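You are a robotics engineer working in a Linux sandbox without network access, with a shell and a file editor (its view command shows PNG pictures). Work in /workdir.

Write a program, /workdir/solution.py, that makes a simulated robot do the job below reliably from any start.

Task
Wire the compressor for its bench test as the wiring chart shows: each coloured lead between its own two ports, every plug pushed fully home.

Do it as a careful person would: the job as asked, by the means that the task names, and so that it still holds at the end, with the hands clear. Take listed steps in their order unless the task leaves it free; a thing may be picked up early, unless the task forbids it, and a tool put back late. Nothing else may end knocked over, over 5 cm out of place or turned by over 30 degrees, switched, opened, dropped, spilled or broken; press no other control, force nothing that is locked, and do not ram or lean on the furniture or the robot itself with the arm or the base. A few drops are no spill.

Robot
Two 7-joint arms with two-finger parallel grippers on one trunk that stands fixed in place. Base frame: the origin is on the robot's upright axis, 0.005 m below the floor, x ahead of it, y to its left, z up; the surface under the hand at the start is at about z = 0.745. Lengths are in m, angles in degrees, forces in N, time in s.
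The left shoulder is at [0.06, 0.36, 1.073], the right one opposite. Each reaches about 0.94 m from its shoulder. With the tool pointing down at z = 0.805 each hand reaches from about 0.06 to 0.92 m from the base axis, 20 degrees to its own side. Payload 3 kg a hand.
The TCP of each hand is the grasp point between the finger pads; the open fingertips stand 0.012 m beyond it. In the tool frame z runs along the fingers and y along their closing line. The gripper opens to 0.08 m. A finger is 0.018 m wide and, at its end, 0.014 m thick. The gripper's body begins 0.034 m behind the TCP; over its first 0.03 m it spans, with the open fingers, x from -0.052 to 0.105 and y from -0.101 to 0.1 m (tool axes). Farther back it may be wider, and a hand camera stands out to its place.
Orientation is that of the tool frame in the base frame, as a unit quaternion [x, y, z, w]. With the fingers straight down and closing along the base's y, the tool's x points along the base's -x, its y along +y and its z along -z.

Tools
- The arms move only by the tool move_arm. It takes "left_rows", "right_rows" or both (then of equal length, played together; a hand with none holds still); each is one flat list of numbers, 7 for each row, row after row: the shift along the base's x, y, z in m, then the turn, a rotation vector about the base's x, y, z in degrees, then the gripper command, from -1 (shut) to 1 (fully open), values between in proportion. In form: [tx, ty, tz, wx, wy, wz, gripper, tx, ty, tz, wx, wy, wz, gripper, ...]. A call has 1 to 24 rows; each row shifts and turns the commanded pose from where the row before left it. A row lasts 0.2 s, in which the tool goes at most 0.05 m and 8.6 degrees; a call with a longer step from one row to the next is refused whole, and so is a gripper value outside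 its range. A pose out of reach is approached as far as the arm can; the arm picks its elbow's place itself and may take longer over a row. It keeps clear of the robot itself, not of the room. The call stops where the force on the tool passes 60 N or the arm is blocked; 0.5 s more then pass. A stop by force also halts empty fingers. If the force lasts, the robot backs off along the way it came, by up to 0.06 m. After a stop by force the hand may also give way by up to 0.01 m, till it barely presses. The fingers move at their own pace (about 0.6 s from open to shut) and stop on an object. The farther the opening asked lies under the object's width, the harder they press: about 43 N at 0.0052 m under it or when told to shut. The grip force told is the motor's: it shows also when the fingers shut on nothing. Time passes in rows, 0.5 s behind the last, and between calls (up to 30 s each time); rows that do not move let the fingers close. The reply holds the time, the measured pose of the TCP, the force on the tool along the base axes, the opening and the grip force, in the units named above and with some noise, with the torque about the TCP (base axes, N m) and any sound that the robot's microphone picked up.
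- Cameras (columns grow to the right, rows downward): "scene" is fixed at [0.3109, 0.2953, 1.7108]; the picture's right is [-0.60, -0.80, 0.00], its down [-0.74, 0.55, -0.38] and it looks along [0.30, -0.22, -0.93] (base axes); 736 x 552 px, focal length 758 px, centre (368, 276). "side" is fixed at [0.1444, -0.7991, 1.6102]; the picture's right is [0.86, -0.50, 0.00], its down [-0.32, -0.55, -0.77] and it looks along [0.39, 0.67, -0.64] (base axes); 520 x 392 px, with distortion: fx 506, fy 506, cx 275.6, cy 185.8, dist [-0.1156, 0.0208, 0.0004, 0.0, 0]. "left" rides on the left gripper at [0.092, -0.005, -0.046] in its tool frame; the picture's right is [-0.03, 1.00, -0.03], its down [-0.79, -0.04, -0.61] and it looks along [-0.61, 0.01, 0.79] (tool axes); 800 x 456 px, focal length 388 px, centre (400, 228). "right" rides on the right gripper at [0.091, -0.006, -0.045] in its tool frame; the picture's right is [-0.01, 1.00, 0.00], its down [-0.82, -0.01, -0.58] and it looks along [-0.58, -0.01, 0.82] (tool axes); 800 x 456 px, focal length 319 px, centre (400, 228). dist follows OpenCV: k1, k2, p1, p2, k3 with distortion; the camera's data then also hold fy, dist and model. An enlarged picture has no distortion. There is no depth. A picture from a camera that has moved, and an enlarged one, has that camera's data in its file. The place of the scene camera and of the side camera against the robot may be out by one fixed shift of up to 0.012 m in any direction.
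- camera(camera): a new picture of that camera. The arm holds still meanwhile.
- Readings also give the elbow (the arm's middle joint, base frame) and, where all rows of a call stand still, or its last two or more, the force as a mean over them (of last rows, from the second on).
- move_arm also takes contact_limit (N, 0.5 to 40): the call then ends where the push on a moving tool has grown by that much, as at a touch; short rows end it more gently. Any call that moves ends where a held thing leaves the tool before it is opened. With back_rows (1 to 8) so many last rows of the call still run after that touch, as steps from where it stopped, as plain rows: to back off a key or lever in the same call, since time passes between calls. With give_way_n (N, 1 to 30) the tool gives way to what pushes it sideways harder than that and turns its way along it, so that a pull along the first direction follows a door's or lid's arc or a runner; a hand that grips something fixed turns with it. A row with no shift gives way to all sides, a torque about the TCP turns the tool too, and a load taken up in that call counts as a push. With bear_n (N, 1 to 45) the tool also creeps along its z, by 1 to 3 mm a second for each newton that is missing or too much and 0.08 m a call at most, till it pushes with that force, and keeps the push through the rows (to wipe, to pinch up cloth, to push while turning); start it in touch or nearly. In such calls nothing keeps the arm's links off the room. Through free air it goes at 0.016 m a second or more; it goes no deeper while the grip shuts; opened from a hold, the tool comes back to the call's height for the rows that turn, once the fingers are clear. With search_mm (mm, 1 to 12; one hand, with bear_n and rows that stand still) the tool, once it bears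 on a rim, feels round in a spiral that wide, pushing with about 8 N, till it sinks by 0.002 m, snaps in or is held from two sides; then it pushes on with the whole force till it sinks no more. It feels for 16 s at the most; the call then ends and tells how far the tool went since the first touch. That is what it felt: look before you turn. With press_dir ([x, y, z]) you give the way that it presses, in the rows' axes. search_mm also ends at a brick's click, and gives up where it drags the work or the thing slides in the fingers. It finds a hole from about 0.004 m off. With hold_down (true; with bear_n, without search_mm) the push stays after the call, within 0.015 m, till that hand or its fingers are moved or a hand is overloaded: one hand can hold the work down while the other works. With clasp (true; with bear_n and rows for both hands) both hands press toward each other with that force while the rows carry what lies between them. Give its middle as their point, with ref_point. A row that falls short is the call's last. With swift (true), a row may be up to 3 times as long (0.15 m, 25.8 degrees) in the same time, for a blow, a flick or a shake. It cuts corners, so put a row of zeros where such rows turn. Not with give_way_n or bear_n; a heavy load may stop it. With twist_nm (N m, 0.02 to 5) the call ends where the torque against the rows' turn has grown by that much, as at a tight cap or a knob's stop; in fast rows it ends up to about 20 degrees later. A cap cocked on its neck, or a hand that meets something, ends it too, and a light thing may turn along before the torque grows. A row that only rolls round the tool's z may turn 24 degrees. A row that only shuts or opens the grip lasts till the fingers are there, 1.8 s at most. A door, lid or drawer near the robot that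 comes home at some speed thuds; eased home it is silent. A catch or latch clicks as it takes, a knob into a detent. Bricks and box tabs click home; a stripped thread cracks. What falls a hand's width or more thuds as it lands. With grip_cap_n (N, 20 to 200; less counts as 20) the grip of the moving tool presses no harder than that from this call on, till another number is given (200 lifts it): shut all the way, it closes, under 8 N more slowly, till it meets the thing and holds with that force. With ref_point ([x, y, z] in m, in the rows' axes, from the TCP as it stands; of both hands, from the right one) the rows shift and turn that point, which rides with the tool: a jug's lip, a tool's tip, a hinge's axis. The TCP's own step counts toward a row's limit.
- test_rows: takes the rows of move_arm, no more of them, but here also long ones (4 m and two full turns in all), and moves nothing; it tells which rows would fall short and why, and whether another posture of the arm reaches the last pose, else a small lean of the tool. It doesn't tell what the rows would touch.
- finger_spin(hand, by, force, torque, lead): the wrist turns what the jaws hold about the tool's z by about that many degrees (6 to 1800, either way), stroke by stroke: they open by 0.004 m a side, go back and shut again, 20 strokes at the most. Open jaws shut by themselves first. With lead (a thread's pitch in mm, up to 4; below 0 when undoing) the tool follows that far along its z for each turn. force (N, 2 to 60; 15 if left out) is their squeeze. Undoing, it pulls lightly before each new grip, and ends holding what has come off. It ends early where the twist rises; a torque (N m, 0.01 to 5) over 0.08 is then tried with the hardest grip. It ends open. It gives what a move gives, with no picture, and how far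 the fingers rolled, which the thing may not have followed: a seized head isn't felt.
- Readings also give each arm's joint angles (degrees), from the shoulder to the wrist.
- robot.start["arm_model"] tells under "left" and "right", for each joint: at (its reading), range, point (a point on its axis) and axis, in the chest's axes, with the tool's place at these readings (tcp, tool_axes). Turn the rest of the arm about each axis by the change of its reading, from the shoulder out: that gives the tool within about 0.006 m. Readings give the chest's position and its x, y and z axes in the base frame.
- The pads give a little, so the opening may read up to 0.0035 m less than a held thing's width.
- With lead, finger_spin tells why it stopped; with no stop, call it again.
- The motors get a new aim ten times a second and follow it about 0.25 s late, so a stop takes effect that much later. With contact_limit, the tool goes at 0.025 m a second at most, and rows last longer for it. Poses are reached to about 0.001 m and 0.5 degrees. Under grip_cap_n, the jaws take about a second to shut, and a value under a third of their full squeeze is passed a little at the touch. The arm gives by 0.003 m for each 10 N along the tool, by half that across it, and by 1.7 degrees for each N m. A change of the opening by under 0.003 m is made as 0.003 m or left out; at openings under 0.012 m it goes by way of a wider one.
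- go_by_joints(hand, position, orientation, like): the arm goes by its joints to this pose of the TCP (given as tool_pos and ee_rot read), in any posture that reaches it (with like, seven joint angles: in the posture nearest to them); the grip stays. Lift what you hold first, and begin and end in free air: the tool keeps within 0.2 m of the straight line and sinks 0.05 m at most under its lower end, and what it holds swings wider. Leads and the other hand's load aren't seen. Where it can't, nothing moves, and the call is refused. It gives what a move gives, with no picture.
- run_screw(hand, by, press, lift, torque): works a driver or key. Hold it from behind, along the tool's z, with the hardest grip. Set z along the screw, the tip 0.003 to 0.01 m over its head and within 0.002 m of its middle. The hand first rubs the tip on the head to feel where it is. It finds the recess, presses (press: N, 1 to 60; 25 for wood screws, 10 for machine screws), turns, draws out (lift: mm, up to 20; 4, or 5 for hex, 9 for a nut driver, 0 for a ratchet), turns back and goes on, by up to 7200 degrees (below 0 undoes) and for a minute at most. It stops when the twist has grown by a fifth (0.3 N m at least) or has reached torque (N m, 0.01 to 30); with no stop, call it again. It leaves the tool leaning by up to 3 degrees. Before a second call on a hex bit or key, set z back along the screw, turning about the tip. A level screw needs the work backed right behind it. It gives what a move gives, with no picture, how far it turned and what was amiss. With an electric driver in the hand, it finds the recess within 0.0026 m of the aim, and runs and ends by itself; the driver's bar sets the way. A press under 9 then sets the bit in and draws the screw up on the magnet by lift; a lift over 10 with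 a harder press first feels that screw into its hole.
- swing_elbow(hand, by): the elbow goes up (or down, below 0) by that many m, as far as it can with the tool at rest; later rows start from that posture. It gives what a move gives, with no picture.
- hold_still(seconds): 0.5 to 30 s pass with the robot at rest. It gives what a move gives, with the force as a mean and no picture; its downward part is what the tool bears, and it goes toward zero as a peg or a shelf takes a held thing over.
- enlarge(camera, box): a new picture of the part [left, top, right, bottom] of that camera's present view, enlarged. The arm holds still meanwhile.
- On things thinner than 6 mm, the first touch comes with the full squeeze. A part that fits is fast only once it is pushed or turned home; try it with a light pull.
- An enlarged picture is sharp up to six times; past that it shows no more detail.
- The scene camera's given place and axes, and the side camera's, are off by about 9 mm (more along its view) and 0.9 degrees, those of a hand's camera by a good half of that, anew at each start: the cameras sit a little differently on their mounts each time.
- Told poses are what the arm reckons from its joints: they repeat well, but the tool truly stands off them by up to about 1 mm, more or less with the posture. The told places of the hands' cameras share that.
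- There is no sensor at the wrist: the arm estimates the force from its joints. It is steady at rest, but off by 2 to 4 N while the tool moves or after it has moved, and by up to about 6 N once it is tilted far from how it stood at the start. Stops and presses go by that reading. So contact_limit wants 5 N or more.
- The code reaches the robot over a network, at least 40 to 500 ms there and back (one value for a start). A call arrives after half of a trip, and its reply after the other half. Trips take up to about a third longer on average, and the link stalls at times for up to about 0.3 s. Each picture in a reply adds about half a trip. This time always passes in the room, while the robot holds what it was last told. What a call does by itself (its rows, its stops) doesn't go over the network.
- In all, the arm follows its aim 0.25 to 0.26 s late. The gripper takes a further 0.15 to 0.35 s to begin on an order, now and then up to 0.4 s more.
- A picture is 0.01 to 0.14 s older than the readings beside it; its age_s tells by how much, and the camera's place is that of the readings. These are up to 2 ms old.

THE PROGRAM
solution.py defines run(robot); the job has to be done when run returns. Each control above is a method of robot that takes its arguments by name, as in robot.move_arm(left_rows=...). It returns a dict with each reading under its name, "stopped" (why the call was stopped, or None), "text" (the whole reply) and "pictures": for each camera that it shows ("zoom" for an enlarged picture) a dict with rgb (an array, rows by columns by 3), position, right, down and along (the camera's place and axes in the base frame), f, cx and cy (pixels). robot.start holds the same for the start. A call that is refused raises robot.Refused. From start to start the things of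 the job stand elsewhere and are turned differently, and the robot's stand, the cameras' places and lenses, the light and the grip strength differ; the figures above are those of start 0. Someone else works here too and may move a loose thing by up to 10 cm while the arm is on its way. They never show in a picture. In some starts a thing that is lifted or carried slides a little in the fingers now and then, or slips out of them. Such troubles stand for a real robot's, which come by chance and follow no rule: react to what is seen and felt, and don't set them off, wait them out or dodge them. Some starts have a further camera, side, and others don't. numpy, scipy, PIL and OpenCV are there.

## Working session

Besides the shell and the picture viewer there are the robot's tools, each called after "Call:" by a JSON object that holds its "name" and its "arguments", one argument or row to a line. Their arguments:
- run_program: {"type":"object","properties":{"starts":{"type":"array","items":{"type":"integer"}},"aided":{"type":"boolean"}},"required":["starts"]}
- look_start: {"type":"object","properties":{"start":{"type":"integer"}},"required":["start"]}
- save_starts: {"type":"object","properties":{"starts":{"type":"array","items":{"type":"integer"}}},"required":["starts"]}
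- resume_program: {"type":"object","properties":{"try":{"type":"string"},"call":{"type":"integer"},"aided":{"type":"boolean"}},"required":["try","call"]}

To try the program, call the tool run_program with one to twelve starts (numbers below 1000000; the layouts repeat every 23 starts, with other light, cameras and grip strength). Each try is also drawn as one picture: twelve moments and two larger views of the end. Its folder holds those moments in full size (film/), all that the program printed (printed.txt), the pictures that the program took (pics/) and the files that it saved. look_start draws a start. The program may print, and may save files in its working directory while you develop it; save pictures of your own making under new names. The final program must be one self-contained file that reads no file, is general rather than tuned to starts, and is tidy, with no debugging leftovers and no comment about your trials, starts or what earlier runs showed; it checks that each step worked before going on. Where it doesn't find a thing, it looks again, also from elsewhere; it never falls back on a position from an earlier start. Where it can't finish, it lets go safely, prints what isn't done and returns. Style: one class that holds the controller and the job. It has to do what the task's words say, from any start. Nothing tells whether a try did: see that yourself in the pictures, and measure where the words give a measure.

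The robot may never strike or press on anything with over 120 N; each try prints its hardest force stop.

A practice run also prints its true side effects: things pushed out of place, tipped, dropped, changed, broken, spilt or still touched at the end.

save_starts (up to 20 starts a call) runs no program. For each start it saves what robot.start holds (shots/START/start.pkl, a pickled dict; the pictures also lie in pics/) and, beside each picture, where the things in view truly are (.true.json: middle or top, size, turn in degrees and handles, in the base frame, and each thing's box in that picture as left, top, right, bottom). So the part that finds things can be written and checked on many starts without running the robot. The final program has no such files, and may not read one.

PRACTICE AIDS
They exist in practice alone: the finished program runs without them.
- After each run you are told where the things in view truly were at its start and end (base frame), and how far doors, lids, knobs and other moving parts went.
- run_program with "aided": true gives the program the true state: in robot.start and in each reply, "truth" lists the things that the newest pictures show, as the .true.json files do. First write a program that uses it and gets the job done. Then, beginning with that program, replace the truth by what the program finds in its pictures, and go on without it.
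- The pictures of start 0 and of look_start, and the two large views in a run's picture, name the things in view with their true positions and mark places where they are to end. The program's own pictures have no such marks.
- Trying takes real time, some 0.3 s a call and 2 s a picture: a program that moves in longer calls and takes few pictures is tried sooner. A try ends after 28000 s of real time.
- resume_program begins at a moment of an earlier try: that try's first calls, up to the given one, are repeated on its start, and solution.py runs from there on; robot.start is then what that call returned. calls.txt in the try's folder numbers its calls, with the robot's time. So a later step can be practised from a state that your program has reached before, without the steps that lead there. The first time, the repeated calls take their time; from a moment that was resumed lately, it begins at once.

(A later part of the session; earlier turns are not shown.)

Call:
{"name": "run_program", "arguments": {
  "starts": [57,58,60,61,62,63,64,65,66,67,68,49]
}}

```text
start 57: the program ran to its end; ended at 1313 s after 764 calls; force stops 0; side effects: none; picture: runs/013_start57/film.png
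truly, at the start (base frame, m): brown test lead middle [0.722, 0.197, 0.745]; brown test plug middle [0.724, 0.387, 0.748], turned -6.0 degrees; brown test plug middle [0.692, 0.01, 0.748], turned -27.0 degrees; black test lead middle [0.712, 0.133, 0.743]; black test plug middle [0.684, 0.396, 0.748], turned -1.0 degrees; black test plug middle [0.742, -0.13, 0.748], turned -1.0 degrees; blue test lead middle [0.645, 0.156, 0.743]; blue test plug middle [0.627, 0.396, 0.748], turned 17.0 degrees; blue test plug middle [0.663, -0.084, 0.748], turned 17.0 degrees; red test lead middle [0.631, -0.017, 0.743]; red test plug middle [0.601, 0.202, 0.748], turned 10.0 degrees; red test plug middle [0.662, -0.235, 0.748], turned 12.0 degrees; yellow test lead middle [0.554, 0.136, 0.743]; yellow test plug middle [0.574, 0.351, 0.748], turned -17.0 degrees; yellow test plug middle [0.587, -0.081, 0.748], turned 10.0 degrees; green test lead middle [0.518, 0.128, 0.743]
truly, at the end (base frame, m): brown test lead middle [0.677, 0.28, 0.755]; brown test plug middle [0.773, 0.364, 0.77], turned -88.0 degrees; brown test plug middle [0.775, 0.199, 0.77], turned -101.0 degrees; black test lead middle [0.657, 0.033, 0.752]; black test plug middle [0.776, 0.16, 0.77], turned -60.0 degrees; black test plug middle [0.78, -0.131, 0.77], turned -110.0 degrees; blue test lead middle [0.661, 0.199, 0.754]; blue test plug middle [0.773, 0.324, 0.77], turned -54.0 degrees; blue test plug middle [0.778, 0.074, 0.77], turned -92.0 degrees; red test lead middle [0.671, -0.068, 0.754]; red test plug middle [0.778, 0.034, 0.77], turned -13.0 degrees; red test plug middle [0.782, -0.17, 0.77], turned -92.0 degrees; yellow test lead middle [0.671, -0.107, 0.755]; yellow test plug middle [0.779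, -0.005, 0.77], turned -69.0 degrees; yellow test plug middle [0.782, -0.21, 0.77], turned 94.0 degrees; green test lead middle [0.646, 0.094, 0.754]
All leads are wired as the chart shows.

start 58: the program ran to its end; ended at 2206 s after 1311 calls; force stops 0; side effects: none; picture: runs/013_start58/film.png
truly, at the start (base frame, m): brown test lead middle [0.759, 0.183, 0.739]; brown test plug middle [0.744, 0.373, 0.743], turned 2.0 degrees; brown test plug middle [0.774, -0.008, 0.743], turned 4.0 degrees; black test lead middle [0.709, 0.128, 0.739]; black test plug middle [0.68, 0.392, 0.743], turned 15.0 degrees; black test plug middle [0.738, -0.137, 0.743], turned 25.0 degrees; blue test lead middle [0.658, 0.035, 0.739]; blue test plug middle [0.634, 0.275, 0.743], turned 21.0 degrees; blue test plug middle [0.681, -0.205, 0.743], turned 20.0 degrees; red test lead middle [0.625, -0.051, 0.739]; red test plug middle [0.616, 0.17, 0.743], turned 2.0 degrees; red test plug middle [0.633, -0.272, 0.743], turned 5.0 degrees; yellow test lead middle [0.561, 0.169, 0.74]; yellow test plug middle [0.497, 0.377, 0.743], turned -168.0 degrees; yellow test plug middle [0.693, 0.004, 0.743], turned -21.0 degrees; green test lead middle [0.577, 0.166, 0.739]
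truly, at the end (base frame, m): brown test lead middle [0.682, 0.249, 0.751]; brown test plug middle [0.776, 0.336, 0.766], turned -84.0 degrees; brown test plug middle [0.783, 0.171, 0.766], turned 106.0 degrees; black test lead middle [0.668, -0.018, 0.747]; black test plug middle [0.785, 0.13, 0.766], turned -11.0 degrees; black test plug middle [0.798, -0.159, 0.766], turned -148.0 degrees; blue test lead middle [0.669, 0.166, 0.75]; blue test plug middle [0.778, 0.295, 0.766], turned -81.0 degrees; blue test plug middle [0.789, 0.046, 0.767], turned -85.0 degrees; red test lead middle [0.606, -0.087, 0.745]; red test plug middle [0.791, 0.006, 0.766], turned -5.0 degrees; red test plug middle [0.499, -0.267, 0.743], turned 170.0 degrees; yellow test lead middle [0.688, -0.138, 0.751]; yellow test plug middle [0.793, -0.035, 0.767], turned 77.0 degrees; yellow test plug middle [0.802, -0.239, 0.766], turned -104.0 degrees; green test lead middle [0.659, 0.063, 0.749]
A step failed and will be tried anew: the red lead is no longer where it was
A step failed and will be tried anew: the red lead is no longer where it was
A step failed and will be tried anew: the red lead is no longer where it was
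A step failed and will be tried anew: the red lead is no longer where it was
A step failed and will be tried anew: the red lead is no longer where it was
A step failed and will be tried anew: the red lead is no longer where it was
A step failed and will be tried anew: the red lead is no longer where it was
A step failed and will be tried anew: the red lead is no longer where it was
A step failed and will be tried anew: the red lead is no longer where it was
A step failed and will be tried anew: the red lead is no longer where it was
A step failed and will be tried anew: the red lead is no longer where it was
A step failed and will be tried anew: the red lead is no longer where it was
A step failed and will be tried anew: the red lead is no longer where it was
A step failed and will be tried anew: the red lead is no longer where it was
A step failed and will be tried anew: the red lead is no longer where it was
A step failed and will be tried anew: the red lead is no longer where it was
A step failed and will be tried anew: the red lead is no longer where it was
A step failed and will be tried anew: the red lead is no longer where it was
A step failed and will be tried anew: the red lead is no longer where it was
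A step failed and will be tried anew: the red lead is no longer where it was
A step failed and will be tried anew: the red lead is no longer where it was
A step failed and will be tried anew: the red lead is no longer where it was
A step failed and will be tried anew: the red lead is no longer where it was
A step failed and will be tried anew: the red lead is no longer where it was
A step failed and will be tried anew: the red lead is no longer where it was
A step failed and will be tried anew: the red lead is no longer where it was
A step failed and will be tried anew: the red lead is no longer where it was
A step failed and will be tried anew: the red lead is no longer where it was
A step failed and will be tried anew: the red lead is no longer where it was
A step failed and will be tried anew: the red lead is no longer where it was
A step failed and will be tried anew: the red lead is no longer where it was
Not done: no plug is home in ports 11, counted from the left.

start 60: the program ran to its end; ended at 2288 s after 1285 calls; force stops 0; side effects: none; picture: runs/013_start60/film.png
truly, at the start (base frame, m): brown test lead middle [0.699, 0.285, 0.746]; brown test plug middle [0.695, 0.477, 0.748], turned 176.0 degrees; brown test plug middle [0.714, 0.094, 0.748], turned 0.0 degrees; black test lead middle [0.698, 0.079, 0.744]; black test plug middle [0.734, 0.344, 0.748], turned -175.0 degrees; black test plug middle [0.66, -0.185, 0.748], turned -4.0 degrees; blue test lead middle [0.69, 0.248, 0.748]; blue test plug middle [0.756, 0.478, 0.748], turned -105.0 degrees; blue test plug middle [0.614, 0.02, 0.748], turned -4.0 degrees; red test lead middle [0.588, 0.035, 0.744]; red test plug middle [0.562, 0.256, 0.748], turned 15.0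 degrees; red test plug middle [0.613, -0.186, 0.748], turned 18.0 degrees; yellow test lead middle [0.659, 0.19, 0.747]; yellow test plug middle [0.601, 0.404, 0.748], turned -168.0 degrees; yellow test plug middle [0.71, -0.025, 0.749], turned 7.0 degrees; green test lead middle [0.528, 0.101, 0.744]
truly, at the end (base frame, m): brown test lead middle [0.646, 0.299, 0.76]; brown test plug middle [0.746, 0.386, 0.773], turned -91.0 degrees; brown test plug middle [0.742, 0.22, 0.773], turned -91.0 degrees; black test lead middle [0.615, 0.039, 0.752]; black test plug middle [0.741, 0.178, 0.773], turned 79.0 degrees; black test plug middle [0.735, -0.11, 0.773], turned 87.0 degrees; blue test lead middle [0.625, 0.224, 0.755]; blue test plug middle [0.745, 0.344, 0.773], turned -63.0 degrees; blue test plug middle [0.739, 0.096, 0.773], turned -92.0 degrees; red test lead middle [0.625, -0.046, 0.758]; red test plug middle [0.738, 0.054, 0.773], turned -8.0 degrees; red test plug middle [0.734, -0.152, 0.773], turned -59.0 degrees; yellow test lead middle [0.624, -0.087, 0.756]; yellow test plug middle [0.736, 0.012, 0.773], turned -2.0 degrees; yellow test plug middle [0.734, -0.194, 0.773], turned -91.0 degrees; green test lead middle [0.608, 0.122, 0.755]
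A step failed and will be tried anew: the black plug did not find its port
A step failed and will be tried anew: the red plug did not find its port
A step failed and will be tried anew: the red plug did not find its port
A step failed and will be tried anew: the red plug did not find its port
All leads are wired as the chart shows.

start 61: the program ran to its end; ended at 1410 s after 837 calls; force stops 0; side effects: none; picture: runs/013_start61/film.png
truly, at the start (base frame, m): brown test lead middle [0.696, 0.255, 0.751]; brown test plug middle [0.669, 0.446, 0.756], turned 4.0 degrees; brown test plug middle [0.722, 0.065, 0.756], turned 7.0 degrees; black test lead middle [0.653, 0.216, 0.751]; black test plug middle [0.604, 0.479, 0.756], turned 26.0 degrees; black test plug middle [0.701, -0.047, 0.756], turned 37.0 degrees; blue test lead middle [0.737, 0.093, 0.751]; blue test plug middle [0.72, 0.335, 0.756], turned 26.0 degrees; blue test plug middle [0.753, -0.148, 0.756], turned 22.0 degrees; red test lead middle [0.559, 0.096, 0.751]; red test plug middle [0.478, 0.302, 0.756], turned 14.0 degrees; red test plug middle [0.636, -0.112, 0.756], turned 19.0 degrees; yellow test lead middle [0.614, 0.246, 0.751]; yellow test plug middle [0.564, 0.462, 0.756], turned 19.0 degrees; yellow test plug middle [0.664, 0.029, 0.756], turned 23.0 degrees; green test lead middle [0.553, 0.064, 0.752]
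truly, at the end (base frame, m): brown test lead middle [0.636, 0.312, 0.766]; brown test plug middle [0.724, 0.406, 0.78], turned -82.0 degrees; brown test plug middle [0.744, 0.241, 0.78], turned 171.0 degrees; black test lead middle [0.643, 0.044, 0.76]; black test plug middle [0.75, 0.2, 0.78], turned 86.0 degrees; black test plug middle [0.784, -0.086, 0.78], turned 152.0 degrees; blue test lead middle [0.629, 0.229, 0.761]; blue test plug middle [0.729, 0.365, 0.78], turned -81.0 degrees; blue test plug middle [0.758, 0.118, 0.78], turned 113.0 degrees; red test lead middle [0.666, -0.037, 0.765]; red test plug middle [0.764, 0.077, 0.78], turned -60.0 degrees; red test plug middle [0.789, -0.128, 0.78], turned 19.0 degrees; yellow test lead middle [0.671, -0.077, 0.763]; yellow test plug middle [0.769, 0.035, 0.78], turned -61.0 degrees; yellow test plug middle [0.794, -0.169, 0.78], turned -81.0 degrees; green test lead middle [0.626, 0.125, 0.762]
All leads are wired as the chart shows.

start 62: the program ran to its end; ended at 2531 s after 1250 calls; force stops 0; side effects: none; picture: runs/013_start62/film.png
truly, at the start (base frame, m): brown test lead middle [0.693, 0.166, 0.737]; brown test plug middle [0.701, 0.356, 0.741], turned -9.0 degrees; brown test plug middle [0.685, -0.024, 0.741], turned -6.0 degrees; black test lead middle [0.658, -0.013, 0.736]; black test plug middle [0.648, 0.252, 0.741], turned 10.0 degrees; black test plug middle [0.668, -0.278, 0.741], turned 19.0 degrees; blue test lead middle [0.722, 0.188, 0.737]; blue test plug middle [0.722, 0.428, 0.741], turned 12.0 degrees; blue test plug middle [0.722, -0.052, 0.741], turned 11.0 degrees; red test lead middle [0.594, -0.074, 0.737]; red test plug middle [0.574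, 0.145, 0.741], turned 6.0 degrees; red test plug middle [0.614, -0.293, 0.741], turned 8.0 degrees; yellow test lead middle [0.522, 0.247, 0.737]; yellow test plug middle [0.535, 0.465, 0.741], turned 2.0 degrees; yellow test plug middle [0.45, 0.046, 0.741], turned -36.0 degrees; green test lead middle [0.551, 0.192, 0.736]
truly, at the end (base frame, m): brown test lead middle [0.645, 0.242, 0.749]; brown test plug middle [0.742, 0.324, 0.763], turned -88.0 degrees; brown test plug middle [0.742, 0.16, 0.763], turned -173.0 degrees; black test lead middle [0.619, -0.022, 0.746]; black test plug middle [0.742, 0.121, 0.763], turned -61.0 degrees; black test plug middle [0.742, -0.17, 0.763], turned 108.0 degrees; blue test lead middle [0.632, 0.163, 0.747]; blue test plug middle [0.742, 0.285, 0.763], turned 90.0 degrees; blue test plug middle [0.743, 0.034, 0.763], turned 90.0 degrees; red test lead middle [0.633, -0.105, 0.748]; red test plug middle [0.742, -0.005, 0.763], turned 74.0 degrees; red test plug middle [0.742, -0.209, 0.763], turned -95.0 degrees; yellow test lead middle [0.633, -0.143, 0.749]; yellow test plug middle [0.742, -0.044, 0.763], turned 22.0 degrees; yellow test plug middle [0.742, -0.248, 0.763], turned 109.0 degrees; green test lead middle [0.614, 0.058, 0.747]
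A step failed and will be tried anew: the blue plug did not find its port
A step failed and will be tried anew: the blue plug did not find its port
A step failed and will be tried anew: the blue plug did not find its port
A step failed and will be tried anew: the blue plug did not find its port
A step failed and will be tried anew: the black plug did not find its port
A step failed and will be tried anew: the black plug did not find its port
A step failed and will be tried anew: the yellow plug did not find its port
All leads are wired as the chart shows.

start 63: the program ran to its end; ended at 1517 s after 753 calls; force stops 0; side effects: none; picture: runs/013_start63/film.png
truly, at the start (base frame, m): brown test lead middle [0.765, 0.215, 0.747]; brown test plug middle [0.764, 0.405, 0.751], turned -4.0 degrees; brown test plug middle [0.766, 0.025, 0.751], turned -3.0 degrees; black test lead middle [0.711, 0.023, 0.746]; black test plug middle [0.744, 0.286, 0.751], turned 0.0 degrees; black test plug middle [0.678, -0.24, 0.751], turned 27.0 degrees; blue test lead middle [0.679, 0.188, 0.746]; blue test plug middle [0.679, 0.429, 0.751], turned 12.0 degrees; blue test plug middle [0.678, -0.052, 0.751], turned 12.0 degrees; red test lead middle [0.641, 0.048, 0.747]; red test plug middle [0.619, 0.267, 0.751], turned -46.0 degrees; red test plug middle [0.662, -0.171, 0.751], turned 94.0 degrees; yellow test lead middle [0.599, 0.174, 0.747]; yellow test plug middle [0.599, 0.393, 0.751], turned -7.0 degrees; yellow test plug middle [0.601, -0.044, 0.751], turned -58.0 degrees; green test lead middle [0.615, 0.053, 0.747]
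truly, at the end (base frame, m): brown test lead middle [0.683, 0.251, 0.761]; brown test plug middle [0.778, 0.337, 0.773], turned -88.0 degrees; brown test plug middle [0.784, 0.173, 0.773], turned -88.0 degrees; black test lead middle [0.667, -0.014, 0.754]; black test plug middle [0.785, 0.134, 0.773], turned 1.0 degrees; black test plug middle [0.794, -0.157, 0.773], turned 142.0 degrees; blue test lead middle [0.67, 0.172, 0.757]; blue test plug middle [0.78, 0.298, 0.773], turned 73.0 degrees; blue test plug middle [0.788, 0.047, 0.773], turned -89.0 degrees; red test lead middle [0.683, -0.094, 0.761]; red test plug middle [0.79, 0.008, 0.773], turned 74.0 degrees; red test plug middle [0.795, -0.196, 0.773], turned 99.0 degrees; yellow test lead middle [0.685, -0.132, 0.757]; yellow test plug middle [0.791, -0.03, 0.773], turned -30.0 degrees; yellow test plug middle [0.797, -0.235, 0.773], turned -95.0 degrees; green test lead middle [0.659, 0.068, 0.757]
All leads are wired as the chart shows.

start 64: the program ran to its end; ended at 1341 s after 777 calls; force stops 0; side effects: none; picture: runs/013_start64/film.png
truly, at the start (base frame, m): brown test lead middle [0.735, 0.067, 0.733]; brown test plug middle [0.748, 0.257, 0.737], turned -9.0 degrees; brown test plug middle [0.722, -0.123, 0.737], turned -6.0 degrees; black test lead middle [0.667, 0.122, 0.732]; black test plug middle [0.655, 0.387, 0.737], turned 7.0 degrees; black test plug middle [0.678, -0.144, 0.737], turned 24.0 degrees; blue test lead middle [0.649, 0.05, 0.733]; blue test plug middle [0.716, 0.281, 0.737], turned 5.0 degrees; blue test plug middle [0.618, -0.187, 0.737], turned 169.0 degrees; red test lead middle [0.556, -0.027, 0.733]; red test plug middle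 [0.582, 0.189, 0.737], turned 150.0 degrees; red test plug middle [0.569, -0.246, 0.737], turned 3.0 degrees; yellow test lead middle [0.584, 0.093, 0.734]; yellow test plug middle [0.613, 0.31, 0.737], turned 170.0 degrees; yellow test plug middle [0.492, -0.096, 0.737], turned -71.0 degrees; green test lead middle [0.525, 0.023, 0.732]
truly, at the end (base frame, m): brown test lead middle [0.683, 0.217, 0.744]; brown test plug middle [0.784, 0.293, 0.76], turned 85.0 degrees; brown test plug middle [0.774, 0.128, 0.76], turned 87.0 degrees; black test lead middle [0.639, -0.046, 0.74]; black test plug middle [0.771, 0.089, 0.76], turned -76.0 degrees; black test plug middle [0.752, -0.201, 0.76], turned -106.0 degrees; blue test lead middle [0.659, 0.138, 0.743]; blue test plug middle [0.781, 0.253, 0.76], turned 58.0 degrees; blue test plug middle [0.766, 0.004, 0.76], turned -97.0 degrees; red test lead middle [0.647, -0.129, 0.744]; red test plug middle [0.763, -0.036, 0.76], turned 57.0 degrees; red test plug middle [0.75, -0.241, 0.76], turned -112.0 degrees; yellow test lead middle [0.645, -0.167, 0.745]; yellow test plug middle [0.761, -0.076, 0.76], turned -60.0 degrees; yellow test plug middle [0.748, -0.28, 0.759], turned -163.0 degrees; green test lead middle [0.639, 0.037, 0.743]
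A step failed and will be tried anew: the brown lead is not in the fingers
All leads are wired as the chart shows.

start 65: the program ran to its end; ended at 1735 s after 971 calls; force stops 0; side effects: none; picture: runs/013_start65/film.png
truly, at the start (base frame, m): brown test lead middle [0.691, 0.341, 0.751]; brown test plug middle [0.672, 0.531, 0.755], turned 4.0 degrees; brown test plug middle [0.71, 0.15, 0.755], turned 6.0 degrees; black test lead middle [0.685, 0.167, 0.75]; black test plug middle [0.665, 0.433, 0.755], turned 18.0 degrees; black test plug middle [0.703, -0.099, 0.755], turned 29.0 degrees; blue test lead middle [0.619, 0.213, 0.75]; blue test plug middle [0.602, 0.452, 0.755], turned 5.0 degrees; blue test plug middle [0.668, -0.023, 0.755], turned 37.0 degrees; red test lead middle [0.606, 0.119, 0.751]; red test plug middle [0.567, 0.336, 0.755], turned 12.0 degrees; red test plug middle [0.653, -0.098, 0.755], turned 30.0 degrees; yellow test lead middle [0.551, 0.351, 0.751]; yellow test plug middle [0.576, 0.57, 0.755], turned -12.0 degrees; yellow test plug middle [0.527, 0.13, 0.755], turned -8.0 degrees; green test lead middle [0.479, 0.136, 0.75]
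truly, at the end (base frame, m): brown test lead middle [0.606, 0.399, 0.763]; brown test plug middle [0.696, 0.488, 0.779], turned -81.0 degrees; brown test plug middle [0.71, 0.323, 0.779], turned -152.0 degrees; black test lead middle [0.603, 0.131, 0.759]; black test plug middle [0.714, 0.282, 0.779], turned -2.0 degrees; black test plug middle [0.739, -0.006, 0.779], turned -89.0 degrees; blue test lead middle [0.595, 0.315, 0.761]; blue test plug middle [0.7, 0.447, 0.779], turned -82.0 degrees; blue test plug middle [0.721, 0.199, 0.779], turned -87.0 degrees; red test lead middle [0.624, 0.048, 0.762]; red test plug middle [0.725, 0.158, 0.779], turned -47.0 degrees; red test plug middle [0.743, -0.047, 0.779], turned -87.0 degrees; yellow test lead middle [0.627, 0.007, 0.763]; yellow test plug middle [0.727, 0.117, 0.779], turned 76.0 degrees; yellow test plug middle [0.746, -0.088, 0.779], turned -87.0 degrees; green test lead middle [0.588, 0.21, 0.761]
All leads are wired as the chart shows.

start 66: the program ran to its end; ended at 1716 s after 881 calls; force stops 0; side effects: none; picture: runs/013_start66/film.png
truly, at the start (base frame, m): brown test lead middle [0.734, 0.136, 0.75]; brown test plug middle [0.701, 0.322, 0.753], turned -180.0 degrees; brown test plug middle [0.779, -0.048, 0.753], turned 13.0 degrees; black test lead middle [0.732, 0.14, 0.749]; black test plug middle [0.722, 0.404, 0.753], turned -3.0 degrees; black test plug middle [0.742, -0.124, 0.753], turned -2.0 degrees; blue test lead middle [0.749, 0.275, 0.749]; blue test plug middle [0.732, 0.514, 0.753], turned 5.0 degrees; blue test plug middle [0.766, 0.036, 0.753], turned 13.0 degrees; red test lead middle [0.616, 0.051, 0.749]; red test plug middle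 [0.595, 0.256, 0.753], turned -19.0 degrees; red test plug middle [0.691, -0.151, 0.753], turned 12.0 degrees; yellow test lead middle [0.544, 0.277, 0.749]; yellow test plug middle [0.559, 0.497, 0.753], turned -3.0 degrees; yellow test plug middle [0.528, 0.058, 0.753], turned -2.0 degrees; green test lead middle [0.619, 0.074, 0.75]
truly, at the end (base frame, m): brown test lead middle [0.658, 0.303, 0.763]; brown test plug middle [0.745, 0.396, 0.775], turned -80.0 degrees; brown test plug middle [0.764, 0.232, 0.775], turned -164.0 degrees; black test lead middle [0.662, 0.038, 0.757]; black test plug middle [0.768, 0.194, 0.775], turned -46.0 degrees; black test plug middle [0.799, -0.096, 0.775], turned 138.0 degrees; blue test lead middle [0.651, 0.221, 0.757]; blue test plug middle [0.75, 0.358, 0.775], turned -46.0 degrees; blue test plug middle [0.778, 0.107, 0.775], turned 168.0 degrees; red test lead middle [0.684, -0.041, 0.76]; red test plug middle [0.783, 0.069, 0.775], turned -40.0 degrees; red test plug middle [0.803, -0.134, 0.775], turned -87.0 degrees; yellow test lead middle [0.688, -0.078, 0.761]; yellow test plug middle [0.786, 0.031, 0.775], turned -46.0 degrees; yellow test plug middle [0.808, -0.172, 0.775], turned -158.0 degrees; green test lead middle [0.648, 0.119, 0.759]
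A step failed and will be tried anew: the brown lead is not in the fingers
All leads are wired as the chart shows.

start 67: the program ran to its end; ended at 1713 s after 950 calls; force stops 0; side effects: none; picture: runs/013_start67/film.png
truly, at the start (base frame, m): brown test lead middle [0.723, 0.14, 0.749]; brown test plug middle [0.702, 0.33, 0.753], turned 2.0 degrees; brown test plug middle [0.744, -0.049, 0.753], turned 4.0 degrees; black test lead middle [0.683, 0.06, 0.749]; black test plug middle [0.641, 0.322, 0.753], turned 6.0 degrees; black test plug middle [0.735, -0.2, 0.753], turned 22.0 degrees; blue test lead middle [0.661, 0.211, 0.75]; blue test plug middle [0.638, 0.448, 0.753], turned -176.0 degrees; blue test plug middle [0.611, -0.015, 0.753], turned -40.0 degrees; red test lead middle [0.624, 0.026, 0.749]; red test plug middle [0.594, 0.245, 0.753], turned 94.0 degrees; red test plug middle [0.654, -0.193, 0.753], turned 45.0 degrees; yellow test lead middle [0.588, 0.196, 0.749]; yellow test plug middle [0.586, 0.417, 0.753], turned 3.0 degrees; yellow test plug middle [0.589, -0.025, 0.753], turned 3.0 degrees; green test lead middle [0.526, 0.073, 0.749]
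truly, at the end (base frame, m): brown test lead middle [0.645, 0.305, 0.761]; brown test plug middle [0.734, 0.397, 0.776], turned -83.0 degrees; brown test plug middle [0.75, 0.233, 0.776], turned -95.0 degrees; black test lead middle [0.646, 0.038, 0.757]; black test plug middle [0.754, 0.193, 0.776], turned 82.0 degrees; black test plug middle [0.782, -0.095, 0.776], turned -96.0 degrees; blue test lead middle [0.636, 0.223, 0.76]; blue test plug middle [0.738, 0.357, 0.776], turned 89.0 degrees; blue test plug middle [0.763, 0.109, 0.776], turned -92.0 degrees; red test lead middle [0.668, -0.042, 0.76]; red test plug middle [0.767, 0.069, 0.776], turned 81.0 degrees; red test plug middle [0.787, -0.135, 0.776], turned -166.0 degrees; yellow test lead middle [0.672, -0.081, 0.761]; yellow test plug middle [0.771, 0.029, 0.776], turned 86.0 degrees; yellow test plug middle [0.791, -0.175, 0.776], turned 100.0 degrees; green test lead middle [0.632, 0.119, 0.76]
All leads are wired as the chart shows.

start 68: the program ran to its end; ended at 1442 s after 757 calls; force stops 0; side effects: none; picture: runs/013_start68/film.png
truly, at the start (base frame, m): brown test lead middle [0.744, 0.316, 0.745]; brown test plug middle [0.743, 0.505, 0.748], turned -7.0 degrees; brown test plug middle [0.745, 0.127, 0.748], turned -5.0 degrees; black test lead middle [0.711, 0.098, 0.745]; black test plug middle [0.674, 0.359, 0.748], turned 12.0 degrees; black test plug middle [0.748, -0.164, 0.748], turned 18.0 degrees; blue test lead middle [0.663, 0.214, 0.745]; blue test plug middle [0.662, 0.454, 0.748], turned 6.0 degrees; blue test plug middle [0.669, -0.024, 0.748], turned 176.0 degrees; red test lead middle [0.662, -0.002, 0.747]; red test plug middle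 [0.575, 0.193, 0.749], turned 35.0 degrees; red test plug middle [0.689, -0.218, 0.748], turned -176.0 degrees; yellow test lead middle [0.541, 0.277, 0.745]; yellow test plug middle [0.491, 0.491, 0.748], turned 11.0 degrees; yellow test plug middle [0.591, 0.064, 0.748], turned 7.0 degrees; green test lead middle [0.602, 0.183, 0.744]
truly, at the end (base frame, m): brown test lead middle [0.669, 0.311, 0.756]; brown test plug middle [0.759, 0.4, 0.77], turned -86.0 degrees; brown test plug middle [0.771, 0.237, 0.77], turned 146.0 degrees; black test lead middle [0.666, 0.046, 0.752]; black test plug middle [0.775, 0.2, 0.77], turned 9.0 degrees; black test plug middle [0.8, -0.092, 0.77], turned -115.0 degrees; blue test lead middle [0.66, 0.226, 0.755]; blue test plug middle [0.76, 0.363, 0.77], turned -46.0 degrees; blue test plug middle [0.784, 0.111, 0.77], turned 134.0 degrees; red test lead middle [0.686, -0.035, 0.755]; red test plug middle [0.786, 0.074, 0.77], turned 82.0 degrees; red test plug middle [0.801, -0.129, 0.77], turned 112.0 degrees; yellow test lead middle [0.69, -0.07, 0.756]; yellow test plug middle [0.79, 0.037, 0.77], turned 55.0 degrees; yellow test plug middle [0.806, -0.166, 0.77], turned 93.0 degrees; green test lead middle [0.655, 0.127, 0.753]
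All leads are wired as the chart shows.

start 49: the program ran to its end; ended at 1545 s after 817 calls; force stops 0; side effects: none; picture: runs/013_start49/film.png
truly, at the start (base frame, m): brown test lead middle [0.702, 0.221, 0.748]; brown test plug middle [0.755, 0.402, 0.748], turned 155.0 degrees; brown test plug middle [0.683, 0.033, 0.748], turned -4.0 degrees; black test lead middle [0.691, 0.063, 0.744]; black test plug middle [0.666, 0.326, 0.748], turned 6.0 degrees; black test plug middle [0.72, -0.201, 0.748], turned 13.0 degrees; blue test lead middle [0.718, 0.25, 0.744]; blue test plug middle [0.731, 0.488, 0.748], turned -11.0 degrees; blue test plug middle [0.714, 0.012, 0.748], turned -7.0 degrees; red test lead middle [0.602, 0.038, 0.744]; red test plug middle [0.62, 0.256, 0.748], turned -20.0 degrees; red test plug middle [0.585, -0.181, 0.748], turned -16.0 degrees; yellow test lead middle [0.575, 0.329, 0.745]; yellow test plug middle [0.574, 0.549, 0.748], turned 178.0 degrees; yellow test plug middle [0.579, 0.109, 0.749], turned -76.0 degrees; green test lead middle [0.587, 0.162, 0.745]
truly, at the end (base frame, m): brown test lead middle [0.675, 0.31, 0.761]; brown test plug middle [0.774, 0.39, 0.771], turned 88.0 degrees; brown test plug middle [0.769, 0.226, 0.771], turned 88.0 degrees; black test lead middle [0.64, 0.048, 0.753]; black test plug middle [0.767, 0.187, 0.771], turned 7.0 degrees; black test plug middle [0.758, -0.104, 0.771], turned -107.0 degrees; blue test lead middle [0.655, 0.232, 0.753]; blue test plug middle [0.773, 0.352, 0.771], turned -41.0 degrees; blue test plug middle [0.765, 0.1, 0.771], turned -98.0 degrees; red test lead middle [0.651, -0.033, 0.755]; red test plug middle [0.764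, 0.062, 0.771], turned 55.0 degrees; red test plug middle [0.756, -0.142, 0.771], turned -124.0 degrees; yellow test lead middle [0.65, -0.072, 0.756]; yellow test plug middle [0.763, 0.023, 0.771], turned 48.0 degrees; yellow test plug middle [0.755, -0.181, 0.77], turned -153.0 degrees; green test lead middle [0.638, 0.13, 0.754]
All leads are wired as the chart shows.
```

```bash
cd /workdir && ls && wc -l src/*.py && cat src/a_head.py
```

```text
base.py
build.sh
cal007.pkl
dev.py
devrun.py
devwrap.py
e1.py
e2.py
e3.py
e4.py
e5.py
ed.py
fk.py
ins.py
lg.sh
mk.sh
mont.py
p12.py
p13.py
p14.py
p15.py
p16.py
p17.py
p18.py
p19.py
p20.py
pics
runs
shots
smoke.py
sol.py
solution.py
src
src_011
src_v1
start0
t1.py
t10.py
t12.py
t13.py
t14.py
t15.py
t16.py
t17.py
t18.py
t19.py
t2.py
t20.py
t21.py
t22.py
t23.py
t24.py
t25.py
t26.py
t3.py
t4.py
t5.py
t6.py
t7.py
t8.py
t9.py
v
  108 src/a_head.py
   94 src/b_ports.py
   28 src/c_chart.py
  161 src/d_map.py
   75 src/e_hand.py
  274 src/m_control.py
  220 src/n_plan.py
  251 src/o_act.py
 1211 total
"""Wire the compressor for its bench test."""
import itertools
from types import SimpleNamespace as Record

import cv2
import numpy as np
from scipy import ndimage, sparse
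from scipy.optimize import least_squares, linear_sum_assignment
from scipy.sparse.csgraph import dijkstra
from scipy.spatial.transform import Rotation

HANDS = {"left": 1, "right": -1}
UP = np.array([0.0, 0.0, 1.0])
BOXES = (3, 2, 3, 4)
RING_RADIUS = 0.011
PORT_HEIGHT = 0.029
TABLE_GUESS = 0.74
INKS = {"brown": (0.5, 0.3, 0.2), "black": (0.18, 0.18, 0.18), "blue": (0.2, 0.38, 0.72),
        "red": (0.8, 0.22, 0.2), "yellow": (0.92, 0.78, 0.25), "green": (0.22, 0.55, 0.3)}
TINTS = {"brown": (0.22, -0.02, -0.2), "black": (-0.17, 0.32, -0.4), "blue": (-0.6, 0.85, -0.15),
         "red": (0.75, 0.2, -0.33), "yellow": (0, -0.8, 0.12), "green": (-0.7, -0.2, -0.08),
         "metal": (-0.17, 0.32, 0.05), "copper": (0.55, -0.4, -0.1), "table": (0, 0, 0), "shadow": (0, 0, -0.25)}
LABEL = {name: i for i, name in enumerate([*TINTS, "unseen"])}
CELL = 0.001
GLARE_WEIGHT = 0.7
GRIP_BACK = 0.019
PLUG_RADIUS = 0.0065
PIN_LENGTH = 0.016
PLUG_STYLES = ((0, 20, 0), (180, -8, 0.05), (-180, -8, 0.05), (0, 30, 0.1))
ON_THE_FACE = 0.0105
MOST_STEPS = 140
HOME_GAP = 0.003
LANE_PITCH = 0.046
CARRY_HEIGHT = 0.08
TRAVEL_HEIGHT = 0.14
HOVER = 0.075
WRIST_REACH = (0.235, 0.70)
ELBOW_ROOM = 0.15
SHOULDER_ANGLES = ((12, 15), (0, 15), (25, 15), (25, 30), (45, 30), (60, 30), (80, 30), (-30, 15))
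MAP_HEIGHT = 0.005
MOUNT_DOUBT = np.array([0.005, 0.005, 0.005, 0.01, 0.01, 0.01, 0.005])
FULL_OPENING = 0.08
PORT_OPENING = 0.018
PORT_SEARCH = ((0.60, 0.24, -0.10), (0.63, 0.28, -0.06), (0.56, 0.18, -0.16), (0.52, 0.26, -0.14))
PARKING = (-0.19, 0.04, 0.42, 0, 12, 0)
SURVEY_PLACES = ((-0.19, -0.04, 0.42), (-0.16, -0.11, 0.38), (-0.21, 0.03, 0.46))
SURVEY_STRIPS = ((27, -0.22, 0.03), (12, -0.48, -0.2))
CALIBRATION_POSES = ((-0.13, -0.08, 0.16, 180, -8, 0), (-0.06, -0.14, 0.12, 180, -8, 0), (-0.06, 0.0, 0.12, 180, -8, 0),
                     (-0.13, -0.22, 0.18, 180, -8, 0), (-0.07, -0.14, 0.12, 135, 0, -10),
                     (-0.15, -0.10, 0.12, 90, 5, -30), (-0.10, -0.19, 0.10, 90, 20, -10),
                     (-0.11, -0.18, 0.11, 50, 22, -22))


def norm(vectors):
    return np.linalg.norm(vectors, axis=-1)


def level(heading):
    """Horizontal unit vector of a heading in degrees."""
    return np.array([np.cos(np.radians(heading)), np.sin(np.radians(heading)), 0.0])


def spread(place, heading, along, across):
    """Points on the table, given along and across a heading from a place."""
    turned = (along + 1j * across) * np.exp(1j * np.radians(heading))
    return place + np.stack([turned.real, turned.imag], axis=-1)


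def heading_of(vector):
    return np.degrees(np.arctan2(vector[1], vector[0]))


def nearest_turn(angle, near=0.0):
    """The same direction as angle, counted within half a turn of near."""
    return near + (angle - near + 180) % 360 - 180


def tool_axes(angles):
    """Tool axes for (heading of the camera's side, lean of the fingers toward it, roll about the heading)."""
    heading, lean, roll = angles
    return Rotation.from_euler("ZXY", [heading, 180 + roll, lean], degrees=True).as_matrix()


def varied(record, **changes):
    return Record(**{**vars(record), **changes})


def raised(pose, height):
    """The same pose at another height."""
    return np.array([*pose[:2], height, *pose[3:]])


def project(view, points):
    """Pixel indices (column, row) of points in a view."""
    local = (points - view.position) @ view.axes
    return view.centre + view.f * local[..., :2] / np.maximum(local[..., 2:], 1e-3)


def rays(view, pixels):
    """Directions of the sight lines through pixels."""
    flat = (np.asarray(pixels) - view.centre) / view.f
    return np.concatenate([flat, np.ones_like(flat[..., :1])], axis=-1) @ view.axes.T


def sample(image, pixels):
    """The image's values at a grid of pixels, NaN outside it."""
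    pixels = pixels.astype(np.float32)
    return cv2.remap(image, pixels[..., 0], pixels[..., 1], cv2.INTER_LINEAR, borderValue=(np.nan,) * 4)
```

```bash
cd /workdir && cat src/m_control.py
```

```text
class Hindered(Exception):
    """A step did not work out."""


class Wiring:
    """The controller and the job.

    A pose is x, y, z and the three angles of tool_axes. Until the ports are found, poses and views are in the base
    frame; from then on in the bench frame: x into the boxes' faces, y to the left from the first port, z up from
    the table.
    """

    def __init__(self, robot):
        self.robot = robot
        self.reading = robot.start
        self.origin, self.yaw = np.zeros(3), 0.0
        self.heading = {hand: 180.0 * side for hand, side in HANDS.items()}
        self.opening = dict.fromkeys(HANDS, FULL_OPENING)
        self.mounts = dict.fromkeys(HANDS, np.zeros(7))
        self.ports = self.colours = self.area = self.grasp = None
        self.snapped = self.inspected = False
        self.drifts = dict.fromkeys(HANDS, np.array([0, -0.001]))
        self.gaps, self.doubtful, self.latched, self.tugged = {}, set(), set(), set()
        self.lanes, self.rests = {}, [[] for _ in range(sum(BOXES))]
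        self.shifts = dict.fromkeys(INKS, 0)
        self.failures = []
        self.zoom_boxes = {}

    # Controller

    def frame(self):
        return Rotation.from_euler("z", self.yaw, degrees=True).as_matrix()

    def pose(self, hand):
        """The measured pose, its heading counted on from the last one asked for."""
        flipped = Rotation.from_quat(self.reading[hand + "_ee_rot"]) * Rotation.from_euler("x", np.pi)
        heading, roll, lean = flipped.as_euler("ZXY", degrees=True)
        place = (self.reading[hand + "_tool_pos"] - self.origin) @ self.frame()
        return np.array([*place, nearest_turn(heading - self.yaw, self.heading[hand]), -lean, roll])

    def rows(self, hand, poses):
        """The rows that lead through these poses."""
        frame, grip = self.frame(), 2 * self.opening[hand] / FULL_OPENING - 1
        return [[*frame @ (b[:3] - a[:3]),
                 *frame @ Rotation.from_matrix(tool_axes(b[3:]) @ tool_axes(a[3:]).T).as_rotvec(degrees=True), grip]
                for a, b in zip(poses, poses[1:])]

    def move(self, goals, step=0.045, rest=0, **limits):
        """Moves hands straight to their goals and rests for some rows; returns whether a given limit ended it."""
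        starts = {hand: self.pose(hand) for hand in goals}
        ways = np.array([goals[hand] - starts[hand] for hand in goals])
        count = int(max(norm(ways[:, :3]).max() / step, norm(ways[:, 3:]).max() / 7)) + 1
        poses = {hand: np.array([*np.linspace(starts[hand], goal, count + 1), *[goal] * rest])
                 for hand, goal in goals.items()}
        for first in range(0, count + rest, 24):
            part = {hand: poses[hand][first:first + 25] for hand in goals}
            rows = {hand + "_rows": np.ravel(self.rows(hand, part[hand])).tolist() for hand in goals}
            self.reading = self.robot.move_arm(**rows, **limits)
            self.heading.update({hand: part[hand][-1, 3] for hand in goals})
            self.listen()
            if self.reading["stopped"]:
                if limits:
                    return True
                raise Hindered(self.reading["stopped"])
        return False

    def listen(self):
        """Notes a plug snapping in or popping out; a pop away from the ports may have been any plug."""
        heard = str(self.reading.get("heard"))
        self.snapped = (self.snapped or "snap" in heard) and "pop" not in heard
        if "pop" in heard and not self.doubtful:
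            self.tugged, self.inspected = set(self.gaps), False

    def check_pose(self, hand, goal):
        miss = self.pose(hand) - goal
        if norm(miss[:3]) > 0.004 or norm(miss[3:]) > 4:
            raise Hindered(f"the {hand} hand fell short")

    def nudge(self, hand, shift):
        """Shifts a hand a little; returns whether a force stopped it."""
        return self.move({hand: self.pose(hand) + [*shift, 0, 0, 0]}, rest=1, contact_limit=40)

    def overhead(self, hand, pose):
        """The nearest pose that is well clear of the table, the boxes, the wall and the arm's own shoulder."""
        low = (self.shoulder(hand)[0] + 0.38, self.ports[-1, 1], TRAVEL_HEIGHT)
        return np.array([*np.clip(pose[:3], low, (-0.06, 0.05, 1)), *pose[3:]])

    def in_base(self, pose):
        """A pose as the tool's place and axes in the base frame."""
        return self.origin + self.frame() @ pose[:3], self.frame() @ tool_axes(pose[3:])

    def posture(self, hand, way):
        """Joint angles from which the arm follows a way with its elbow off the wall and its joints off their ends."""
        model, chest, side = self.robot.start["arm_model"][hand], self.robot.start["chest position"], HANDS[hand]
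        poses = np.vstack([way[0], *(np.linspace(a, b, 7)[1:] for a, b in zip(way, way[1:]))])
        aims = [(tool - chest, axes) for tool, axes in map(self.in_base, poses)]
        bearing = heading_of(way[0][:2] - self.shoulder(hand)[:2])
        wall = self.area[1][1] if self.area else self.shoulder("left")[1] + ELBOW_ROOM
        best = np.inf, None
        for inward, forward in SHOULDER_ANGLES:
            rough = inward - side * (bearing + self.yaw), forward, -inward, 125, 0, 45, side * (way[0][3] - bearing) - 180
            arms = [arm_toward(model, arm_state(model, np.array(rough)), *aims[0], 12)]
            for aim in aims[1:]:
                arms.append(arm_toward(model, arms[-1], *aim, 1))
            elbow = max((arm.elbow + chest - self.origin) @ self.frame()[:, 1] for arm in arms)
            play = min(((arm.joints[:, None] - model["range"]) * (1, -1)).min() for arm in arms)
            cost = max(0, elbow + ELBOW_ROOM - wall) + 0.005 * max(0, 4 - play)
            if cost < best[0]:
                best = cost, arms[0].joints
            if cost == 0:
                break
        return best[1]

    def travel(self, hand, goal, onward=()):
        """Takes an empty hand to a pose above the table, in a posture that suits the poses that are to follow."""
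        start, last = self.pose(hand), self.overhead(hand, goal)
        if onward or norm(goal[:3] - start[:3]) > 0.2 or norm(goal[3:] - start[3:]) > 60:
            self.glide(hand, self.overhead(hand, start))
            way, (tool, axes) = [last, goal, *onward], self.in_base(last)
            like = self.posture(hand, [*way, self.overhead(hand, way[-1])])
            try:
                self.reading = self.robot.go_by_joints(hand=hand, position=tool.tolist(), like=like.tolist(),
                                                       orientation=Rotation.from_matrix(axes).as_quat().tolist())
                self.heading[hand] = (heading_of(last[:2] - self.shoulder(hand)[:2])
                                      + HANDS[hand] * (self.reading[hand + "_joint angles"][6] + 180))
            except self.robot.Refused:
                self.glide(hand, last)
        self.glide(hand, goal)

    def glide(self, hand, goal):
        """Moves a hand straight to a pose, unless it is there already."""
        miss = self.pose(hand) - goal
        if norm(miss[:3]) > 0.008 or norm(miss[3:]) > 2:
            self.move({hand: goal}, rest=1)

    def summon(self, hand, goal, onward=()):
        """Parks the other hand and takes this one to a pose."""
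        other, = set(HANDS) - {hand}
        self.travel(other, self.mirrored(other, PARKING))
        self.travel(hand, goal, onward)

    def grip(self, hand, opening):
        """Drives the fingers to an opening; returns the width at which they stand."""
        self.opening[hand] = opening
        self.move({hand: self.pose(hand)}, rest=1)
        return self.reading[hand + "_gripper_width"]

    def force(self, hand):
        return self.reading[hand + "_ft_force"] @ self.frame()

    def shoulder(self, hand):
        point = np.add(self.robot.start["chest position"], self.robot.start["arm_model"][hand]["point"][0])
        return (point - self.origin) @ self.frame()

    def stretch(self, hand, pose):
        """How far from the shoulder the wrist has to be for a pose."""
        pointing = tool_axes(pose[3:])[:, 2]
        span = pose[:3] - 0.207 * pointing - self.shoulder(hand)
        return np.hypot(span @ pointing, norm(np.cross(span, pointing)) - 0.088)

    def headings(self, hand, place, margin):
        """The least and the greatest heading that the wrist's last joint allows above a place."""
        middle = heading_of(place[:2] - self.shoulder(hand)[:2]) + 135 * HANDS[hand]
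        return middle - 164 + margin, middle + 164 - margin

    def reaches(self, hand, pose):
        least, greatest = self.headings(hand, pose, 10)
        return (least < pose[3] < greatest and WRIST_REACH[0] < self.stretch(hand, pose) < WRIST_REACH[1]
                and self.mirrored(hand, pose)[1] > -0.45)

    def look(self, hand, box=None):
        """A view from a hand's camera, enlarged if a box is given."""
        if box is None:
            picture = self.robot.camera(camera=hand)["pictures"][hand]
        else:
            picture = self.robot.enlarge(camera=hand, box=box)["pictures"]["zoom"]
        rgb = np.asarray(picture["rgb"], np.float32)
        view = Record(hand=hand, rgb=rgb, grey=cv2.cvtColor(rgb, cv2.COLOR_RGB2GRAY), f=picture["f"],
                      centre=np.array([picture["cx"], picture["cy"]]) - 0.5,
                      position=(picture["position"] - self.origin) @ self.frame(),
                      axes=self.frame().T @ np.column_stack([picture["right"], picture["down"], picture["along"]]),
                      fingers=placed(finger_outlines(self.reading[hand + "_gripper_width"], 0.003), self.pose(hand)))
        return remount(view, self.mounts[hand])

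    def mirrored(self, hand, pose):
        """A pose of the left hand as it is, or its mirror image about the middle of the ports for the right hand."""
        x, y, z, heading, lean, roll = pose
        return np.array(pose if hand == "left" else (x, self.ports[-1, 1] - y, z, -heading, lean, -roll), float)

    # Getting to know the bench

    def find_ports(self):
        """Finds the row of ports roughly and makes the bench frame from it."""
        for x, left_y, right_y in PORT_SEARCH:
            self.move({"left": np.array([x, left_y, TABLE_GUESS + 0.21, 180, -5, 0]),
                       "right": np.array([x, right_y, TABLE_GUESS + 0.21, -180, -5, 0])}, rest=2)
            left, right = (port_row(self.look(hand)) for hand in HANDS)
            ports = np.vstack([left[:sum(BOXES[:2])], right[-sum(BOXES[2:]):]])
            if in_box_pattern(-ports[:, 1]):
                return self.settle_frame(ports)
        raise Hindered("the ports were not found")

    def settle_frame(self, ports):
        """Moves the frame to the ports, which are given in the present frame."""
        ports = self.origin + ports @ self.frame().T
        self.yaw = heading_of(ports[0] - ports[-1]) - 90
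        self.origin = np.array([*ports[0, :2], ports[:, 2].mean() - PORT_HEIGHT])
        self.ports = (ports - self.origin) @ self.frame()

    def calibrate(self):
        """Looks at the ports from many sides, to learn their exact places and how the cameras sit on the hands."""
        for shift in (0, -0.04, 0.03):
            views = {hand: [] for hand in HANDS}
            for hand in HANDS:
                for pose in CALIBRATION_POSES:
                    self.summon(hand, self.mirrored(hand, np.add(pose, [0, shift, 0, 0, 0, 0])))
                    views[hand].append(self.look(hand))
            mounts, ports, sightings = adjust(views, self.ports)
            if sightings.min() >= 3 and np.ptp(ports[:, 2]) < 0.003:
                self.mounts = mounts
                return self.settle_frame(ports)
        raise Hindered("the ports could not be measured")

    def read_chart(self):
        """The colour that each port is to get."""
        for shift, hand in itertools.product((0, -0.08, 0.08), HANDS):
            self.summon(hand, self.mirrored(hand, (-0.12, -0.13 + shift, 0.36, 180, -25, 0)))
            colours = chart_colours(self.look(hand))
            if colours:
                return colours
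        raise Hindered("the wiring chart could not be read")

    def feel_table(self):
        """Touches the bare table with each hand and moves the frame's origin to its height."""
        top = self.survey(SURVEY_PLACES[0])
        room = room_around(top, INKS)
        heights = []
        for hand in HANDS:
            pose = self.mirrored(hand, (-0.3, -0.1, 0.03, 90, 20, 0))
            cost = norm(top.places - pose[:2]) + 20 * np.maximum(0.05 - room, 0) + ~self.open_ground(top.places)
            pose[:2] = top.places.reshape(-1, 2)[cost.argmin()]
            self.opening[hand] = 0.02
            self.summon(hand, raised(pose, TRAVEL_HEIGHT))
            self.move({hand: pose})
            if not self.move({hand: raised(pose, 0)}, step=0.002, contact_limit=7):
                raise Hindered("the table is not where the ports suggest")
            heights.append(placed(finger_outlines(self.opening[hand]), self.pose(hand))[..., 2].min())
            self.move({hand: raised(pose, TRAVEL_HEIGHT)})
        self.robot.note('table', np.round(heights, 4))
        self.origin = self.origin + np.mean(heights) * UP
        self.ports = self.ports - np.mean(heights) * UP

    def survey(self, place):
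        """A map of the table in front of the ports, from above with both hands' cameras."""
        self.opening = dict.fromkeys(HANDS, FULL_OPENING)
        low, high = np.array([-0.48, self.ports[-1, 1] - 0.2]), np.array([0.05, 0.26])
        lower = min(HANDS, key=lambda hand: self.pose(hand)[2])
        self.travel(lower, self.mirrored(lower, (*place, 0, SURVEY_STRIPS[0][0], 0)))
        tops = []
        for lean, *strip in SURVEY_STRIPS:
            self.move({hand: self.mirrored(hand, (*place, 0, lean, 0)) for hand in HANDS}, rest=2)
            for hand in HANDS:
                if (hand, place, lean) not in self.zoom_boxes:
                    whole = self.look(hand)
                    corners = [self.mirrored(hand, (x, y, 0, 0, 0, 0))[:3] for x in strip for y in (-0.31, high[1])]
                    pixels = np.clip(project(whole, np.array(corners)), 0, whole.grey.shape[::-1]).astype(int)
                    self.zoom_boxes[hand, place, lean] = pixels.min(axis=0).tolist() + pixels.max(axis=0).tolist()
                tops.append(table_map(self.look(hand, self.zoom_boxes[hand, place, lean]), low, high, self.ports))
        top = merge_maps(tops)
        self.area = free_area(top, self.ports)
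        crop(top, *self.area)
        return top
```

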